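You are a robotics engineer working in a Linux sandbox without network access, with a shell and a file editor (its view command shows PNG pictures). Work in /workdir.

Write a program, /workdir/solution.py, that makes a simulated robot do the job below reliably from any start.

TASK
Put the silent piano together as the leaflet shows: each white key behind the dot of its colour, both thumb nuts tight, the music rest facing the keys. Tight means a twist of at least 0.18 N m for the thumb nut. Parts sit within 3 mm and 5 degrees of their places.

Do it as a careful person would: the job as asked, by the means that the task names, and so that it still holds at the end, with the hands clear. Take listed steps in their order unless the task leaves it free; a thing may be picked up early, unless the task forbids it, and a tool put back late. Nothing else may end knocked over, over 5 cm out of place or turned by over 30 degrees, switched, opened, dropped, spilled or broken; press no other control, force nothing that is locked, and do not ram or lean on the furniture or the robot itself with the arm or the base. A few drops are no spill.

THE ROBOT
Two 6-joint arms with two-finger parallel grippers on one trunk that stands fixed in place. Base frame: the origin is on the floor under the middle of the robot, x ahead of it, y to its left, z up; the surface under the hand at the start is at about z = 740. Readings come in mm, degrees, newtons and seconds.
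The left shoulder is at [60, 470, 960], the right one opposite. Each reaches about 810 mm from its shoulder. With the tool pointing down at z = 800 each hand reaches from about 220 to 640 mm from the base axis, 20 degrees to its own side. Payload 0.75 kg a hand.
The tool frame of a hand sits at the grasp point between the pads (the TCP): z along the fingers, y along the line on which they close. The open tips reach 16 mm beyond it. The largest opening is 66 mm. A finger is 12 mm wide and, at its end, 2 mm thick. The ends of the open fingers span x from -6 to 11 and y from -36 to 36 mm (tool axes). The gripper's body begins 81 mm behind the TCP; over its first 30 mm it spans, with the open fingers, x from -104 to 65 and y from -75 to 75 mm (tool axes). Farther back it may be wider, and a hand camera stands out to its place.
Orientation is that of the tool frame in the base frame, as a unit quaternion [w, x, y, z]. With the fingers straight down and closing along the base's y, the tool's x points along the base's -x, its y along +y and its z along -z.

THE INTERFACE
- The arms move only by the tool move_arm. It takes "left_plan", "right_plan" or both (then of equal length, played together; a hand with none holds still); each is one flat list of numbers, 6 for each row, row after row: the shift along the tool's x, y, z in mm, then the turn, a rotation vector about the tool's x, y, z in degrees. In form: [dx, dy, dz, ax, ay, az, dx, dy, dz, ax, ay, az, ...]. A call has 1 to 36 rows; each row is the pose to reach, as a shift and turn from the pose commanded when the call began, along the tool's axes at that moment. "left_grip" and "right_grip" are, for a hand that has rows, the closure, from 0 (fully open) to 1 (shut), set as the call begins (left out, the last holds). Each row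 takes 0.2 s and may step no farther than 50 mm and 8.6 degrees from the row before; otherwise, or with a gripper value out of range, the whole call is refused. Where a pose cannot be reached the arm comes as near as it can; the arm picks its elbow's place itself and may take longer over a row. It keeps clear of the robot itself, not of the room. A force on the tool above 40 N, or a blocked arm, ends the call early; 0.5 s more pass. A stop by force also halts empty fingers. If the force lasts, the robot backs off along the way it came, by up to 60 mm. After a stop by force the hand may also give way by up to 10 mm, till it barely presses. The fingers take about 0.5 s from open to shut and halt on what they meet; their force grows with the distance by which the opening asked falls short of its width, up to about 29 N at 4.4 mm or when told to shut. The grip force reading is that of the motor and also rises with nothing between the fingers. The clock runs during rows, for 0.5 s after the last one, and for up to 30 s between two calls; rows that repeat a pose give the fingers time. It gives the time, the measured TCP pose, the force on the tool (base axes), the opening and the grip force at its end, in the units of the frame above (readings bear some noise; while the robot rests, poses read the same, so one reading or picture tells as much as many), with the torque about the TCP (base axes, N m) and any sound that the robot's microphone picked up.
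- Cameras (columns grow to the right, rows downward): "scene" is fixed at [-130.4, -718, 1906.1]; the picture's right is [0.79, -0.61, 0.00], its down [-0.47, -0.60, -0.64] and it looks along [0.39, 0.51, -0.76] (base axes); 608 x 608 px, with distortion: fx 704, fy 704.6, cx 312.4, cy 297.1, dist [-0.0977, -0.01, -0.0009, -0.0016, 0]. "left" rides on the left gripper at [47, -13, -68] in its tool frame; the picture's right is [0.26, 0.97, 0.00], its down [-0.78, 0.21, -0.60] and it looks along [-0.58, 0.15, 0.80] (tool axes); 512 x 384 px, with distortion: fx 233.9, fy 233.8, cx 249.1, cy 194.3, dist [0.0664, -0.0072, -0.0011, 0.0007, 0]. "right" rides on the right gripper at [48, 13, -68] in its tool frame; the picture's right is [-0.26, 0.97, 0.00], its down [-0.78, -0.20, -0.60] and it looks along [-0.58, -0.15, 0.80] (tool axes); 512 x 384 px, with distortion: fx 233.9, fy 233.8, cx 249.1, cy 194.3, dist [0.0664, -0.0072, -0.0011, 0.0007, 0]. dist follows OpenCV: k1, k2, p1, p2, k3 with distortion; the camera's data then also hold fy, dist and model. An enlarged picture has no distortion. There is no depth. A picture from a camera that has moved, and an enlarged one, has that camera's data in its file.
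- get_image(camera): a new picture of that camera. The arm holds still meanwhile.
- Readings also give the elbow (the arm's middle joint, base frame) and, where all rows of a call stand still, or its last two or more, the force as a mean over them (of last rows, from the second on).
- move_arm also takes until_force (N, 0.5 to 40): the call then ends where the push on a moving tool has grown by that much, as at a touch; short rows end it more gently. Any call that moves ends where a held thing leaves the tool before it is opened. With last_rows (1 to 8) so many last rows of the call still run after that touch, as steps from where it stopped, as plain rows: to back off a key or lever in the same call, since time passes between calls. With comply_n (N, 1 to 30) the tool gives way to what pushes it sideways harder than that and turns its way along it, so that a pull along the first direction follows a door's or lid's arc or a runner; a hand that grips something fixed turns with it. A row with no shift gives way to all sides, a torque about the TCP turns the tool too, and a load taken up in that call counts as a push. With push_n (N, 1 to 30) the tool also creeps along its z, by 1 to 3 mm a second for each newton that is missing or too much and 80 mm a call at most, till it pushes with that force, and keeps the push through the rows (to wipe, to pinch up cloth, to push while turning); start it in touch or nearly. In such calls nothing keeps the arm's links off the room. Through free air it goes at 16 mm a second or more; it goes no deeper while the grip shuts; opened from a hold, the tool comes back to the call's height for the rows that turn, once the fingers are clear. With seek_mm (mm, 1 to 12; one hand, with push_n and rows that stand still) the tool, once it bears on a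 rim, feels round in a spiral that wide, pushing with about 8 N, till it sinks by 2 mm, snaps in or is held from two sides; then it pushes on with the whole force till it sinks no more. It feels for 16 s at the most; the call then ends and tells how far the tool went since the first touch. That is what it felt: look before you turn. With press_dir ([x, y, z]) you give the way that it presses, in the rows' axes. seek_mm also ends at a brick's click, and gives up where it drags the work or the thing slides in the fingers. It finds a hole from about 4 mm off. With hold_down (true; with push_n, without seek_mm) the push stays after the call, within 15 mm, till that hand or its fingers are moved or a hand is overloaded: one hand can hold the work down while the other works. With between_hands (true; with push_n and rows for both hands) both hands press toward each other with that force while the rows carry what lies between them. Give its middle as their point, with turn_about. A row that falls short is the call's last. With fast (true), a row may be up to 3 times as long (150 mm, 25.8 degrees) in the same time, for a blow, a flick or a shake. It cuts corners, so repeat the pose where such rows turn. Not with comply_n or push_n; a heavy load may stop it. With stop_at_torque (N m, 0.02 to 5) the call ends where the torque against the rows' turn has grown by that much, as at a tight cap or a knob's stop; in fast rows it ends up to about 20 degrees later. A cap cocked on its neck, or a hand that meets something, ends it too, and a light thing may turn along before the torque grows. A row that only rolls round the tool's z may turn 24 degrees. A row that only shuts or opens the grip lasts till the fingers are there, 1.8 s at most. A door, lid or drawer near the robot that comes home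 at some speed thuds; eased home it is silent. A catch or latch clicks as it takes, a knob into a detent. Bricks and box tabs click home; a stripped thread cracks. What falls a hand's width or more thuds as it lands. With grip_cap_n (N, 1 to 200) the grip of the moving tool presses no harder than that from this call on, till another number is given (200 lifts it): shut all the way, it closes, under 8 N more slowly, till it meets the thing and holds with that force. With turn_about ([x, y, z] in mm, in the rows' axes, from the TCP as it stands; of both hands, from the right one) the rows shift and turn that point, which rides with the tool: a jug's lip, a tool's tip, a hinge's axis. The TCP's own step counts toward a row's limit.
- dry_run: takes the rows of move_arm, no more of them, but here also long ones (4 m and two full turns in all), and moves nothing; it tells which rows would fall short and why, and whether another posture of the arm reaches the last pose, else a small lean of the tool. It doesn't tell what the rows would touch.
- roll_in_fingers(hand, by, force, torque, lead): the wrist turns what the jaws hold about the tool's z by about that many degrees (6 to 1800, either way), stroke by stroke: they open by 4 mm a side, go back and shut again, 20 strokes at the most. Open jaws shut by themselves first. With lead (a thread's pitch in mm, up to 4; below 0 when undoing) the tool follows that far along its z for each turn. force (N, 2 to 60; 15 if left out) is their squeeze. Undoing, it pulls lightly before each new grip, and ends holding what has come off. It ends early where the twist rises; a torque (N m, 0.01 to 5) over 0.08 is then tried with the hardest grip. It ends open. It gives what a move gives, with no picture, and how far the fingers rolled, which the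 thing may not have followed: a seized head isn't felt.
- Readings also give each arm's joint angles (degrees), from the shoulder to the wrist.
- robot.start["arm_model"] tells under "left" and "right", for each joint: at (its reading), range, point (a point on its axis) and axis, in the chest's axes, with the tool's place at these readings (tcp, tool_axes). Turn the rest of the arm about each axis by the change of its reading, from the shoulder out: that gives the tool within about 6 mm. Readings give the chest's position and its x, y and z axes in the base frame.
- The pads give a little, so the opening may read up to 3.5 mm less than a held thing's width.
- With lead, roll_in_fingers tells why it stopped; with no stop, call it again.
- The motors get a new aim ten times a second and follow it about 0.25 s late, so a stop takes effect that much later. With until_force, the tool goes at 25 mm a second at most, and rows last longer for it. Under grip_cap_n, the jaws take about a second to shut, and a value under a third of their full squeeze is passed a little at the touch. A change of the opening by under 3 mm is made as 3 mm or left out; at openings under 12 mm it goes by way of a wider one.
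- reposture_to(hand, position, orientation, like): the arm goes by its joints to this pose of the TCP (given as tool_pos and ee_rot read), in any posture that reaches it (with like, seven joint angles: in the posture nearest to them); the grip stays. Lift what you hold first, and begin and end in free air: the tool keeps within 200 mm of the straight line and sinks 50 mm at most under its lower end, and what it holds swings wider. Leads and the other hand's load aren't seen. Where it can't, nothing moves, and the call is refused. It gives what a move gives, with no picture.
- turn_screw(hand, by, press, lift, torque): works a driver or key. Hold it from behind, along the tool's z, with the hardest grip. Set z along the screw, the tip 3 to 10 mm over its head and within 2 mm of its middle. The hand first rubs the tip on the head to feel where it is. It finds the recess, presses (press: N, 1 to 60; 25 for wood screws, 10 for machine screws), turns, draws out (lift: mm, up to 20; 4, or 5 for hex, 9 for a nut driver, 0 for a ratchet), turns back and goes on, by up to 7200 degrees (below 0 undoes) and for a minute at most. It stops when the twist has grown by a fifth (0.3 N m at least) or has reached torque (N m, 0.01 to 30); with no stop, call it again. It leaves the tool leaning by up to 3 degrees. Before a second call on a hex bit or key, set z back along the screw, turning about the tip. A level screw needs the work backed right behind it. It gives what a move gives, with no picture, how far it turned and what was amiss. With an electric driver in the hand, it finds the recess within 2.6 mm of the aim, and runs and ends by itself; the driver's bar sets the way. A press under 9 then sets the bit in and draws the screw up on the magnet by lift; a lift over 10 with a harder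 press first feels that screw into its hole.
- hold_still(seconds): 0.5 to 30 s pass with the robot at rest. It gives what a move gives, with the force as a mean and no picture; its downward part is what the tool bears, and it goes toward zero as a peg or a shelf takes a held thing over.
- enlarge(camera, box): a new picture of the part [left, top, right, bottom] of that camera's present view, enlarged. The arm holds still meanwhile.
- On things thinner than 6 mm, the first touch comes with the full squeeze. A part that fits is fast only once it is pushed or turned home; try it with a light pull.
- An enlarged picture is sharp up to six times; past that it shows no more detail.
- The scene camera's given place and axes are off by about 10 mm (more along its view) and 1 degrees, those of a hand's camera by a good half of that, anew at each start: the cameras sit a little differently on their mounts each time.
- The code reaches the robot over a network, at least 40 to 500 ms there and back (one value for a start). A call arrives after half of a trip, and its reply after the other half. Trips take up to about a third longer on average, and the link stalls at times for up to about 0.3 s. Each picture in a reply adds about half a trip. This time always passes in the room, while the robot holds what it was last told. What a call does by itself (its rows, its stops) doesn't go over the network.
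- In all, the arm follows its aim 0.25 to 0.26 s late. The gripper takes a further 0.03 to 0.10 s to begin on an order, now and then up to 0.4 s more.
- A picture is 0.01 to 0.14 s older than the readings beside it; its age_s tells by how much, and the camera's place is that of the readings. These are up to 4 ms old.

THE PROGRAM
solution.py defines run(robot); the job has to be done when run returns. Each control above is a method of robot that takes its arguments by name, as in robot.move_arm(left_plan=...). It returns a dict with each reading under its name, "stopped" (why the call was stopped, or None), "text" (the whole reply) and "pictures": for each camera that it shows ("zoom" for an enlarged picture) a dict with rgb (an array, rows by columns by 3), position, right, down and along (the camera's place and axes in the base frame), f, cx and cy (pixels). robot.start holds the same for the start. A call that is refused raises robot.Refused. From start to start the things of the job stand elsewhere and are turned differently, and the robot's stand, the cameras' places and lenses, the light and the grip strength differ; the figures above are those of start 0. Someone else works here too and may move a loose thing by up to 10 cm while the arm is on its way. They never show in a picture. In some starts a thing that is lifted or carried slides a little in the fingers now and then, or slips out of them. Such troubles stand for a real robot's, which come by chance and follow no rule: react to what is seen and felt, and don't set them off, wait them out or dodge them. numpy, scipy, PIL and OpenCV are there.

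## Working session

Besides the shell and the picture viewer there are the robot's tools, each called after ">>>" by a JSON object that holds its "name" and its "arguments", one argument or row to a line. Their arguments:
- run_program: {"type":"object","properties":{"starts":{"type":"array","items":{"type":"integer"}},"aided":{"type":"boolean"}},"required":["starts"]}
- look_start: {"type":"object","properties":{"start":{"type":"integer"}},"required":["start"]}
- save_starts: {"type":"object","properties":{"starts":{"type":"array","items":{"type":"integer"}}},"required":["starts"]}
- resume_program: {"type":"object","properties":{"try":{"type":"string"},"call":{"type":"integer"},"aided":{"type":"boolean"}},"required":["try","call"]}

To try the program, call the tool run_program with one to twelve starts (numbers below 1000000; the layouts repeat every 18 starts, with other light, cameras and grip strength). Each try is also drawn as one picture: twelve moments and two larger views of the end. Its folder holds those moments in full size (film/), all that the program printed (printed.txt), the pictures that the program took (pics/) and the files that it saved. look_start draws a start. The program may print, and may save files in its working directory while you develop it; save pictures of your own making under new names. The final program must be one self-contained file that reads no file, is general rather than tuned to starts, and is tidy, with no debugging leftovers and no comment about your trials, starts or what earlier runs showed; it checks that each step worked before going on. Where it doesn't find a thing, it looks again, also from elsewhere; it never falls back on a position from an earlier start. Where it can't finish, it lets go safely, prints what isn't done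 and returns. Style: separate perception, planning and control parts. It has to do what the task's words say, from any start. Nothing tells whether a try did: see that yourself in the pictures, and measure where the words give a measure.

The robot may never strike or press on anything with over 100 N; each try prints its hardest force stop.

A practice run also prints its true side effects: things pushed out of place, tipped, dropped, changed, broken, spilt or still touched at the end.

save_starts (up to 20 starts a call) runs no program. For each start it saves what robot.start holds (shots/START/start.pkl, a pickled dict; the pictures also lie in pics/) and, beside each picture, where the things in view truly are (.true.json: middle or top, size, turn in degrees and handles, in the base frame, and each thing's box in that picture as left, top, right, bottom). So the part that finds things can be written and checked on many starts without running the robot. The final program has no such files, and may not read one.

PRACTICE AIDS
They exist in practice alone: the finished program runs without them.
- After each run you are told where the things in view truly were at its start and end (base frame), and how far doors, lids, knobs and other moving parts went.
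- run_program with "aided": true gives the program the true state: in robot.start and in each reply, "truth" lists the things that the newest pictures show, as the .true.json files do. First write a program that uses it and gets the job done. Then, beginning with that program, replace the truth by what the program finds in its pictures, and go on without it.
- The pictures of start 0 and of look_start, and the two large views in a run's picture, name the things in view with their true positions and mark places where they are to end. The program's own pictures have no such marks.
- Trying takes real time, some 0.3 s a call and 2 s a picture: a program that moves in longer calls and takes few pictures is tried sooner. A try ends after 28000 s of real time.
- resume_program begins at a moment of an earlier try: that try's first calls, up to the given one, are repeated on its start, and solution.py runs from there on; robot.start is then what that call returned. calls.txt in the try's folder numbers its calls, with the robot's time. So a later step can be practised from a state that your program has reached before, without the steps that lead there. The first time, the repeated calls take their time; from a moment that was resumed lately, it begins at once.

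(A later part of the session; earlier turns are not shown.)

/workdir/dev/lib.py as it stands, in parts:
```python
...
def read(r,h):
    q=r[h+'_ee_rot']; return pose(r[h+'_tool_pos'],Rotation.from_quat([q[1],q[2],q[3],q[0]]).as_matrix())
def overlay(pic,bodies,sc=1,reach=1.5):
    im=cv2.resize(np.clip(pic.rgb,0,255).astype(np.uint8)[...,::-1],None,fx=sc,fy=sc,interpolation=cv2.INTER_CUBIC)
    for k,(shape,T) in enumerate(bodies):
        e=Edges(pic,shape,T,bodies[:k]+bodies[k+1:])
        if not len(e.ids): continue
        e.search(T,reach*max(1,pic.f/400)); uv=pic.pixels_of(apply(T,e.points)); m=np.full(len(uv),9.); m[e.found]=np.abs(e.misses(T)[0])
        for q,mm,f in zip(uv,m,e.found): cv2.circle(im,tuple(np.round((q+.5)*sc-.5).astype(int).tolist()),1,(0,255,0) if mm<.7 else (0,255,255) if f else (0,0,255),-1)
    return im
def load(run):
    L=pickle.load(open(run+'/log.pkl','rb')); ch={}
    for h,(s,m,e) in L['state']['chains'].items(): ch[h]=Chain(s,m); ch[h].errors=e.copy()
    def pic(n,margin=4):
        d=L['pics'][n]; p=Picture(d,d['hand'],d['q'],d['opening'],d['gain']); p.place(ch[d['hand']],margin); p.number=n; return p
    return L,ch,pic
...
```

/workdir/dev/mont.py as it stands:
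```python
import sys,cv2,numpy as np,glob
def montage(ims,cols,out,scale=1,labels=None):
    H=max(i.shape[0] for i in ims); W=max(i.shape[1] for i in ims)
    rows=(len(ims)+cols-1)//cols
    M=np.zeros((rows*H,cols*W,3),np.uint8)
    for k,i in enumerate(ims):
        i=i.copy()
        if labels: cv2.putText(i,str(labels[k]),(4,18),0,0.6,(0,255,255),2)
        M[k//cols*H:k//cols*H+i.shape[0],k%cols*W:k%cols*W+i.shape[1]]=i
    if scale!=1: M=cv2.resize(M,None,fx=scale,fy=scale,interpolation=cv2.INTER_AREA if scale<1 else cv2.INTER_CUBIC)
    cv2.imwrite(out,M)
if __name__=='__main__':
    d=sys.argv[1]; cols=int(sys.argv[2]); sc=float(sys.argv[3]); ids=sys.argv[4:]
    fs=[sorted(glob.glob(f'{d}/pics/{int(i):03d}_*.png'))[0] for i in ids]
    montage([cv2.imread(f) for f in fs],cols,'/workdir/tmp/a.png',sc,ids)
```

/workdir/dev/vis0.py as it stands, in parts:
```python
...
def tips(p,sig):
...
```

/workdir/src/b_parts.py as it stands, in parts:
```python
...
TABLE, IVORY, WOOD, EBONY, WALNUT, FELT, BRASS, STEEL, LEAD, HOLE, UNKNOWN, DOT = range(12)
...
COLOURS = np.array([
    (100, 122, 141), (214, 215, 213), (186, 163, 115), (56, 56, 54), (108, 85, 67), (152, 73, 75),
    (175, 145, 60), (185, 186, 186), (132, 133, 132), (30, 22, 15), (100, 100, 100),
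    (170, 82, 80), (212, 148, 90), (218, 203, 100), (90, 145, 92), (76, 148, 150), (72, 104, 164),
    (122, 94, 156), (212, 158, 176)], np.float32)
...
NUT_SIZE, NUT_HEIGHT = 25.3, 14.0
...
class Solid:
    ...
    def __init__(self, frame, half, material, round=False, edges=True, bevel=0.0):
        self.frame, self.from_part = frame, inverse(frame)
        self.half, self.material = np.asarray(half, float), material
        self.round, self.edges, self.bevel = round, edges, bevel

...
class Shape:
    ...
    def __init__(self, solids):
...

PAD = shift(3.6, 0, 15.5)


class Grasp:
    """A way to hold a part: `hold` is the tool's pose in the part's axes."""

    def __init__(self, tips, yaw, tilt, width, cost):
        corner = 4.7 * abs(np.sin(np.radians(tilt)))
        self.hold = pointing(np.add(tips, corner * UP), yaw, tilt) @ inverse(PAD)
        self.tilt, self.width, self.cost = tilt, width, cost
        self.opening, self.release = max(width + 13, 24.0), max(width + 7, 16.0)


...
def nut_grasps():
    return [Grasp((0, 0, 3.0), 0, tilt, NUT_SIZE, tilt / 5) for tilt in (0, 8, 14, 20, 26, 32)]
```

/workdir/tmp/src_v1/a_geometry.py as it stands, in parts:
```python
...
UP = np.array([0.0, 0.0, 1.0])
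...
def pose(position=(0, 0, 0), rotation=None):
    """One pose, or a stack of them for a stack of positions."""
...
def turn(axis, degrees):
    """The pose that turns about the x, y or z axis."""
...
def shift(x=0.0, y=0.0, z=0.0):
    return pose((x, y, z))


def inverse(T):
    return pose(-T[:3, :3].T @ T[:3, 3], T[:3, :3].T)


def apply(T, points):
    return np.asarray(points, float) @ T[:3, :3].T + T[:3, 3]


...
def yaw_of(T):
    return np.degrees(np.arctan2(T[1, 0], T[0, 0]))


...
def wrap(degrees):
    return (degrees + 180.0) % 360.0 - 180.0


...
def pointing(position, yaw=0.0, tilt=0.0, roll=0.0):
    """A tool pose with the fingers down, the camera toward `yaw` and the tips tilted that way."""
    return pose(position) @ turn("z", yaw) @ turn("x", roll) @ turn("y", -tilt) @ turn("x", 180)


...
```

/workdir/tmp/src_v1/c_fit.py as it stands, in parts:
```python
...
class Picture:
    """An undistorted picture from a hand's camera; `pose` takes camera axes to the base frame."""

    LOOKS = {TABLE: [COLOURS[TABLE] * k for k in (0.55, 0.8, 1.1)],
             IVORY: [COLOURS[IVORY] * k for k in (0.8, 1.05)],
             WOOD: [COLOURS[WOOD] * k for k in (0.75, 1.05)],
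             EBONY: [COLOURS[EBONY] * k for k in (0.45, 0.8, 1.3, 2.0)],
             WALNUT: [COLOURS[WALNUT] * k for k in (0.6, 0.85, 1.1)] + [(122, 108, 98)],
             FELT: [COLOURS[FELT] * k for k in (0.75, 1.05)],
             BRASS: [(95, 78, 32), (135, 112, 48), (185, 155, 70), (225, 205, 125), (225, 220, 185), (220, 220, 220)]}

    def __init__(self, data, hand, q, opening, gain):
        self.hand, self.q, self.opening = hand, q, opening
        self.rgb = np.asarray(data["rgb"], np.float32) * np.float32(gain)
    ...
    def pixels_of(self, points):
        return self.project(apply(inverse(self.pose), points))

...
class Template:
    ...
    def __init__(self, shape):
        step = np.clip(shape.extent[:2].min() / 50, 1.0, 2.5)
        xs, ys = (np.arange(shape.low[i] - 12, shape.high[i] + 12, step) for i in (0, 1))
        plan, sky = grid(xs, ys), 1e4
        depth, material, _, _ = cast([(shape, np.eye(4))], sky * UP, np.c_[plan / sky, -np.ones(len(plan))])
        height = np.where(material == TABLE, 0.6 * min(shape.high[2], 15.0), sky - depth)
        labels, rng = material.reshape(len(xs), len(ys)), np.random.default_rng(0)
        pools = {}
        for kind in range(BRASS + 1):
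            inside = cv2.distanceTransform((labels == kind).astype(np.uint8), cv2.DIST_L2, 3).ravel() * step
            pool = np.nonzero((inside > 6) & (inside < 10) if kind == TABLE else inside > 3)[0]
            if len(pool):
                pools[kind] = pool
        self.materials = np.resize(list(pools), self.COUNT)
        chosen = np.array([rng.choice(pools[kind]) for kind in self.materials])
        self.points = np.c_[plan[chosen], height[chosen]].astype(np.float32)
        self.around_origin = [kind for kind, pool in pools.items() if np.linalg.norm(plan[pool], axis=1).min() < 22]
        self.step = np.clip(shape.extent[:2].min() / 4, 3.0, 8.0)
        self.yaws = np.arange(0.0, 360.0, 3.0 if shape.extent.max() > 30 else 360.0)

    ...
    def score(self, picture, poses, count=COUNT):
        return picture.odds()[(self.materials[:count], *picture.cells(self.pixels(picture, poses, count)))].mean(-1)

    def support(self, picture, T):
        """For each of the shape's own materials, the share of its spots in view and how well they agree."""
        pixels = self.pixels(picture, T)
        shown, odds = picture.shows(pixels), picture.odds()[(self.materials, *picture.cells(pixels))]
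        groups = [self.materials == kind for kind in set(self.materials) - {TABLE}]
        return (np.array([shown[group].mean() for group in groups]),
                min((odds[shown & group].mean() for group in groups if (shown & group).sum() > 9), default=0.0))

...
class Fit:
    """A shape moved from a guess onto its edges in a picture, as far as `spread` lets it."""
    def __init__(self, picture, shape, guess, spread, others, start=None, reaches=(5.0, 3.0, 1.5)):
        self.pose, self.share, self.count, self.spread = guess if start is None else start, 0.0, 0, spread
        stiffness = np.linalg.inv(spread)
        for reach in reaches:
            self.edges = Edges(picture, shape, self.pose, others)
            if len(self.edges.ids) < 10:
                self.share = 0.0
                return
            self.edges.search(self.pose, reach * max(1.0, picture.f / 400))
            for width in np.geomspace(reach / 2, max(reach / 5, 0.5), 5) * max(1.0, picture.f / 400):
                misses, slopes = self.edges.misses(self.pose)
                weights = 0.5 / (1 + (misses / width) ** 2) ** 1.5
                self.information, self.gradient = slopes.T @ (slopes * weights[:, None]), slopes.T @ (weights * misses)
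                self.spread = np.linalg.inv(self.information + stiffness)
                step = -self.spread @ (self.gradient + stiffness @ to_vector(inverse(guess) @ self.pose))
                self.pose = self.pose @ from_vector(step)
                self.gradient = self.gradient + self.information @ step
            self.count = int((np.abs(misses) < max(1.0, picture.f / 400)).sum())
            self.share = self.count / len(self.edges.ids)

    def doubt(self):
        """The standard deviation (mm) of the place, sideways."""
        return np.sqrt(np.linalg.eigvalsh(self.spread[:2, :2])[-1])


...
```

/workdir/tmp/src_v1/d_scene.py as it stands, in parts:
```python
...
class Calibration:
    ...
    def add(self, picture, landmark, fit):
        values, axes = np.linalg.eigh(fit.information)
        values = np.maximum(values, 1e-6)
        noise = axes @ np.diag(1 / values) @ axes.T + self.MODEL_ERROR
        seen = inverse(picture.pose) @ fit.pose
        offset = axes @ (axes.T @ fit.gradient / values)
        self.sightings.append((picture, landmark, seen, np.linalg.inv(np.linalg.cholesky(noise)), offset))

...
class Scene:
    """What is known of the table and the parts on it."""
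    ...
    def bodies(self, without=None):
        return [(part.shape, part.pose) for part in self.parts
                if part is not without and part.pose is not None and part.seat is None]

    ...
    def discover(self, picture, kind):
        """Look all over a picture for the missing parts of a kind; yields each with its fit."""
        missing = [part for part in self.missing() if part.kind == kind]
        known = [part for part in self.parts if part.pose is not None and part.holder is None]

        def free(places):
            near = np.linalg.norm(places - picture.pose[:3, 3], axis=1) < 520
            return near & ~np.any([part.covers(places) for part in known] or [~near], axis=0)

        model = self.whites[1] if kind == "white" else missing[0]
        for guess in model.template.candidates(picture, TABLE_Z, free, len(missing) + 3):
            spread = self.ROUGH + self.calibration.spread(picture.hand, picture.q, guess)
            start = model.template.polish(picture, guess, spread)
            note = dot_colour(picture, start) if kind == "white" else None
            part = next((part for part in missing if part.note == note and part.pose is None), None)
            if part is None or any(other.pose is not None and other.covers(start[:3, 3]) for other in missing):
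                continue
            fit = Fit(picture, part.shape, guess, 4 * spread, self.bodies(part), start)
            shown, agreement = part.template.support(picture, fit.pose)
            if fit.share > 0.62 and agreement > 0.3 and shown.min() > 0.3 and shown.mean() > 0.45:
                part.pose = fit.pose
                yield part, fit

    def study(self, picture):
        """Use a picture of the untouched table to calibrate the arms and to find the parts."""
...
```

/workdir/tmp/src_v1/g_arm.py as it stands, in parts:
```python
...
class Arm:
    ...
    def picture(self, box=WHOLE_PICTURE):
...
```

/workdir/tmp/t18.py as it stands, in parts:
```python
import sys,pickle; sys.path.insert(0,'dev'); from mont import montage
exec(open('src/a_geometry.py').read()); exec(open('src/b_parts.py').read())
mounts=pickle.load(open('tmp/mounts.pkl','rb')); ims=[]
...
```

```bash
cd /workdir && python3 - <<'E'
s=open('src/b_parts.py').read()
s=s.replace('''PAD = shift(3.6, 0, 15.5)
''','''PAD = shift(3.6, 0, 15.5)
''').replace('''    def __init__(self, tips, yaw, tilt, width, cost):
        corner = 4.7 * abs(np.sin(np.radians(tilt)))
        self.hold = pointing(np.add(tips, corner * UP), yaw, tilt) @ inverse(PAD)
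''','''    def __init__(self, tips, yaw, tilt, width, cost, pad=PAD):
        self.hold = pointing(tips, yaw, tilt) @ inverse(pad)
        self.hold[2, 3] += tips[2] - apply(self.hold @ PAD, [(-4.7, 0, 0), (4.7, 0, 0)])[:, 2].min()
''').replace('''    return [Grasp((0, 0, 3.0), 0, tilt, NUT_SIZE, tilt / 5) for tilt in (0, 8, 14, 20, 26, 32)]''','''    return [Grasp((0, 0, 3.5), yaw, tilt, NUT_SIZE, tilt / 3, shift(z=15.5))
            for yaw in range(0, 360, 30) for tilt in (0, 8, 14, 20, 26, 32)]''')
open('src/b_parts.py','w').write(s)

s=open('src/c_fit.py').read()
s=s.replace("WOOD: [COLOURS[WOOD] * k for k in (0.75, 1.05)]","WOOD: [COLOURS[WOOD] * k for k in (0.6, 0.8, 1.05)]")
s=s.replace('''        chosen = np.array([rng.choice(pools[kind]) for kind in self.materials])
        self.points = np.c_[plan[chosen], height[chosen]].astype(np.float32)
''','''        wall = (height > 80) & (material == WOOD)
        if wall.any():
            pools[WOOD] = np.r_[pools[WOOD], np.repeat(np.nonzero(wall)[0], 8)]
        chosen = np.array([rng.choice(pools[kind]) for kind in self.materials])
        levels = height[chosen] * np.where(wall[chosen], rng.uniform(0.1, 0.95, self.COUNT), 1.0)
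        self.points = np.c_[plan[chosen], levels].astype(np.float32)
''')
s=s.replace('''        self.pose, self.share, self.count, self.spread = guess if start is None else start, 0.0, 0, spread
''','''        self.pose, self.spread = guess if start is None else start, spread
        self.share, self.count, self.pinned = 0.0, 0, False
''')
s=s.replace('''            if len(self.edges.ids) < 10:
                self.share = 0.0
                return
''','''            if len(self.edges.ids) < 10:
                return
''')
s=s.replace('''            self.count = int((np.abs(misses) < max(1.0, picture.f / 400)).sum())
            self.share = self.count / len(self.edges.ids)
''','''        on_edge = np.zeros(len(self.edges.ids), bool)
        on_edge[self.edges.found] = np.abs(misses) < max(1.0, picture.f / 400)
        tangents = np.abs(shape.tangents[self.edges.ids])
        groups = [on_edge[tangents[:, axis] > 0.7] for axis in (0, 1)]
        self.count, self.pinned = int(on_edge.sum()), min(group.sum() for group in groups) >= 5
        self.share = min([on_edge.mean()] + [group.mean() + 0.15 for group in groups if len(group) >= 8])
''')
open('src/c_fit.py','w').write(s)
E
cat > tmp/u8.py <<'E'
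exec(open('/workdir/dev/lib.py').read())
s=int(sys.argv[1]); L,ch,pic=load(f'runs/008_start{s}')
for c in ch.values(): c.errors[:]=0
sc=Scene(ch); tr=json.load(open(f'shots/{s}/pics/000_scene.true.json'))['things']
def err(P):
    m=apply(P.pose,P.shape.middle); ts=[t for t in tr if t['name'][:3]==P.name[:3] and t['name'][-3:]==P.name[-3:]]
    if not ts: return np.round(m[:2])
    t=min(ts,key=lambda t:np.linalg.norm(np.array(t['centre'])[:2]-m[:2])); return np.round(np.r_[m[:2]-t['centre'][:2],wrap(yaw_of(P.pose)-t['yaw'])],1)
for n in range(2,int(sys.argv[2])):
    t=time.process_time(); p=pic(n); before=set(P.name+str(i) for i,P in enumerate(sc.parts) if P.pose is not None); k=len(sc.calibration.sightings); sc.study(p)
    now=set(P.name+str(i) for i,P in enumerate(sc.parts) if P.pose is not None)
    print(n,p.hand,'%.1fs'%(time.process_time()-t),len(sc.calibration.sightings)-k,'%.2f'%sc.calibration.doubt(p.hand),'+',[(P.name[:5],err(P)) for i,P in enumerate(sc.parts) if P.name+str(i) in now-before],'-',before-now or '')
print([(P.name[:5],None if P.pose is None else err(P)) for P in sc.parts])
E
sed -i 's/if fit.share > 0.62 and agreement > 0.3/if fit.pinned and fit.share > 0.6 and agreement > 0.3/' src/d_scene.py
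(python3 tmp/u8.py 6 22 > tmp/o6.txt &  python3 tmp/u8.py 3 24 > tmp/o3.txt; wait); sed 's/array//g' tmp/o6.txt tmp/o3.txt | tr -s ' '
```

```text
2 left 6.6s 4 4.88 + [('key b', ([ 7.5, -5.8, 0.9])), ('black', ([12.5, -3.1, 0.7])), ('black', ([13.2, -3.3, 1.2])), ('black', ([13.1, -3.1, 1.4]))] - 
3 left 5.1s 2 2.63 + [('blue ', ([-4.5, -9.7, -0.8]))] - 
4 left 4.6s 4 1.06 + [] - 
5 left 6.3s 3 0.82 + [('red k', ([ 5.8, -8.6, -0.9])), ('orang', ([ 1.2, -8.5, -1.2]))] - 
6 left 4.7s 4 0.64 + [('thumb', ([306., 366.]))] - 
7 left 5.1s 3 0.61 + [] - 
8 left 5.5s 5 0.56 + [('yello', ([ 3.3, -10.7, -0.7])), ('pink ', ([ 1.5, -8.8, -1.1]))] - 
9 left 5.9s 4 0.54 + [] - 
10 left 6.2s 8 0.53 + [('green', ([-6.2, -8.1, -0.9]))] - 
11 left 5.6s 2 0.51 + [] - 
12 left 6.2s 9 0.47 + [('thumb', ([ 252., -226.]))] - 
13 left 6.1s 7 0.45 + [] - 
14 right 5.9s 7 3.91 + [] - 
15 right 7.2s 5 2.54 + [] - 
16 right 5.1s 5 1.31 + [] - 
17 right 4.9s 4 0.86 + [] - 
18 right 6.1s 6 0.63 + [] - 
19 right 6.5s 6 0.56 + [('black', ([ 1.1, -6.5, -0.7]))] - 
20 right 6.6s 5 0.51 + [] - 
21 right 6.2s 4 0.48 + [] - 
[('key b', ([ 4.2, -5.2, -0.6])), ('red k', ([ 7.4, -6.1, -0.2])), ('orang', ([ 5. , -6.2, -0.5])), ('yello', ([ 6.7, -7.2, -0.1])), ('green', ([ 2. , -5.6, -0.2])), ('teal ', None), ('blue ', ([ 2.3, -5.9, -0.4])), ('purpl', None), ('pink ', ([ 5.5, -6. , -0.6])), ('black', ([ 1.9, -5.7, -0.7])), ('black', ([ 1.6, -6.4, -0.2])), ('black', ([ 1.5, -6.3, -0.1])), ('black', ([ 1. , -6.3, -0.7])), ('black', None), ('key r', None), ('music', None), ('thumb', ([308., 367.])), ('thumb', ([ 261., -225.]))]
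2 left 7.7s 9 4.78 + [('key b', ([-2.4, -2.1, -0.1])), ('orang', ([-2.6, -2.2, 0.4])), ('green', ([-2.9, -1.3, -0.2])), ('blue ', ([-2.7, -1.8, 0.4])), ('pink ', ([-3.1, -1.9, 0.2])), ('black', ([-2.8, -0.8, 1.1])), ('black', ([-2.7, 0.2, 1.9])), ('black', ([-2.8, 0.1, 2. ])), ('thumb', ([ 268., -232.]))] - 
3 left 5.0s 4 2.66 + [('key r', ([ -1.2, 1. , -179.7]))] - 
4 left 4.6s 8 0.94 + [] - 
5 left 4.0s 4 0.69 + [] - 
6 left 4.4s 9 0.59 + [('black', ([-0.4, 1.4, 0. ]))] - 
7 left 5.1s 8 0.51 + [] - 
8 left 4.6s 4 0.46 + [] - 
9 left 4.4s 5 0.42 + [('thumb', ([ 228., -322.]))] - 
10 right 4.4s 5 4.06 + [] - 
11 right 4.9s 5 2.40 + [] - 
12 right 5.0s 4 1.38 + [] - 
13 right 4.9s 7 0.68 + [('black', ([-4.9, -3.5, -0.5]))] - 
14 right 3.7s 3 0.63 + [] - 
15 right 4.1s 8 0.59 + [] - 
16 right 2.7s 4 0.55 + [] - 
17 right 3.4s 9 0.50 + [] - 
18 right 3.3s 3 0.48 + [] - 
19 right 3.0s 6 0.46 + [] - 
20 right 4.4s 9 0.45 + [] - 
21 left 3.9s 6 0.41 + [('red k', ([ 0.4, -5.1, -0.7])), ('yello', ([-0.7, -4.9, -0.8])), ('teal ', ([-0.3, -6. , -0.5]))] - 
22 right 4.2s 5 0.45 + [] - 
23 right 4.7s 0 0.45 + [] - 
[('key b', ([-1.6, -4. , -0.5])), ('red k', ([ 0.4, -5.2, -0.7])), ('orang', ([-0.7, -4.9, 0.2])), ('yello', ([-0.7, -4.9, -0.8])), ('green', ([-3.2, -4.2, -0.8])), ('teal ', ([-0.4, -6.1, -0.5])), ('blue ', ([-2.6, -4.4, -0.2])), ('purpl', None), ('pink ', ([-1.1, -4.8, 0. ])), ('black', ([-3.2, -4. , -0.1])), ('black', ([-3.2, -3.9, -0.1])), ('black', ([-3.2, -3.9, -0.2])), ('black', ([-3.1, -3.9, -0.3])), ('black', ([-3.5, -4.5, -0.5])), ('key r', ([ -0.1, -3.8, 179.9])), ('music', None), ('thumb', ([ 268., -234.])), ('thumb', ([ 226., -326.]))]
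```

```bash
cd /workdir && cat > tmp/u9.py <<'E'
import os; os.environ['OMP_NUM_THREADS']='1'; os.environ['OPENBLAS_NUM_THREADS']='1'
exec(open('/workdir/dev/lib.py').read())
def truth_scene(s,L,ch):
    sc=Scene(ch); tr=json.load(open(f'shots/{s}/pics/000_scene.true.json'))['things']; TP=lambda t,P:shift(*t['centre'][:2],740)@turn('z',t['yaw'])@shift(*-P.shape.middle[:2],0)
    G=L['state']['parts'][0][1]@inverse(TP(tr[0],sc.bed)); bl=[t for t in tr if t['name']=='black key']
    for P,(n,T,*_) in zip(sc.parts,L['state']['parts']):
        P.pose=T if P.kind=='nut' else G@TP(bl.pop() if P.kind=='black' else [t for t in tr if t['name'][:3]==P.name[:3] and t['name'][-3:]==P.name[-3:]][0],P)
    return sc
if __name__=='__main__':
  ims=[];lab=[]
  for s in (6,3):
    L,ch,pic=load(f'runs/008_start{s}'); sc=truth_scene(s,L,ch)
    for n in range(2,L['close'][0][0]):
        p=pic(n)
        for P in (sc.rest,sc.rail,sc.whites[6]):
            sh,_=P.template.support(p,P.pose)
            if sh.min()<.6: continue
            f=Fit(p,P.shape,P.pose,sc.AT_REST,sc.bodies(P)); sh,ag=P.template.support(p,f.pose)
            print(s,n,P.name[:6],'d %.0f'%np.linalg.norm(P.pose[:3,3]-p.pose[:3,3]),'shown',sh,'ag %.2f score %.2f share %.2f n %d'%(ag,P.template.score(p,f.pose),f.share,f.count),f.pinned)
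            if P is not sc.whites[6] and len(ims)<12:
                im=overlay(p,[(P.shape,f.pose)],3); uv=p.pixels_of(apply(P.pose,P.shape.middle))*3; ims.append(cv2.getRectSubPix(im,(512,384),tuple(uv.tolist()))); lab.append(f'{s}:{n}')
  montage(ims,3,'tmp/a.png',1,lab)
E
python3 tmp/u9.py
```

```text
6 3 music  d 606 shown [1.] ag 0.90 score 0.48 share 0.27 n 39 True
6 5 purple d 321 shown [0.9 1. ] ag 0.81 score 0.82 share 0.92 n 78 True
6 6 key ra d 557 shown [1.] ag 0.95 score 0.93 share 0.97 n 91 True
6 10 music  d 667 shown [1.] ag 0.36 score 0.04 share 0.61 n 64 True
6 12 music  d 574 shown [1.] ag 0.73 score 0.68 share 0.78 n 86 True
6 22 key ra d 652 shown [1.] ag 0.96 score 0.81 share 0.92 n 85 True
6 22 purple d 590 shown [1. 1.] ag 0.90 score 0.53 share 0.97 n 210 True
6 24 key ra d 587 shown [0.9] ag 0.96 score 0.78 share 0.89 n 54 False
6 24 purple d 529 shown [1. 1.] ag 1.00 score 0.87 share 0.87 n 200 True
6 26 purple d 362 shown [1. 1.] ag 0.99 score 1.00 share 0.70 n 172 True
6 30 music  d 428 shown [0.82] ag 0.76 score 0.45 share 0.62 n 45 False
6 31 key ra d 418 shown [0.83] ag 0.95 score 0.81 share 1.00 n 149 True
6 31 purple d 349 shown [1.   0.97] ag 1.00 score 0.97 share 0.82 n 186 True
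6 34 key ra d 435 shown [1.] ag 0.98 score 0.99 share 0.99 n 167 True
6 38 purple d 527 shown [1. 1.] ag 0.25 score 0.14 share 0.90 n 216 True
6 39 purple d 436 shown [1. 1.] ag 0.90 score 0.76 share 0.73 n 159 True
3 3 key ra d 403 shown [0.88] ag 0.93 score 0.68 share 0.77 n 112 True
3 5 key ra d 312 shown [0.88] ag 0.95 score 0.81 share 0.93 n 64 True
3 6 music  d 609 shown [1.] ag 0.89 score 0.58 share 0.76 n 104 True
3 9 music  d 623 shown [0.68] ag 0.74 score 0.35 share 0.78 n 74 True
3 15 music  d 570 shown [0.88] ag 0.80 score 0.61 share 0.48 n 57 True
3 19 key ra d 588 shown [1.] ag 0.95 score 0.89 share 0.99 n 159 True
3 21 purple d 325 shown [0.9 1. ] ag 0.85 score 0.85 share 1.00 n 100 True
3 22 music  d 426 shown [0.78] ag 0.79 score 0.55 share 0.62 n 47 False
3 23 music  d 378 shown [1.] ag 0.98 score 0.74 share 0.72 n 81 False
3 24 purple d 355 shown [1. 1.] ag 0.91 score 0.97 share 1.00 n 113 True
3 26 purple d 408 shown [1.  0.9] ag 0.98 score 0.91 share 0.74 n 172 True
3 27 music  d 383 shown [0.88] ag 0.90 score 0.52 share 0.78 n 76 False
3 28 key ra d 443 shown [1.] ag 0.94 score 0.97 share 0.99 n 173 True
3 28 purple d 422 shown [1. 1.] ag 0.95 score 0.93 share 0.93 n 229 True
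3 31 purple d 319 shown [1. 1.] ag 0.97 score 0.98 share 0.98 n 190 True
3 32 music  d 458 shown [1.] ag 0.88 score 0.61 share 0.60 n 87 True
3 35 key ra d 392 shown [0.97] ag 0.93 score 0.89 share 1.00 n 166 True
```

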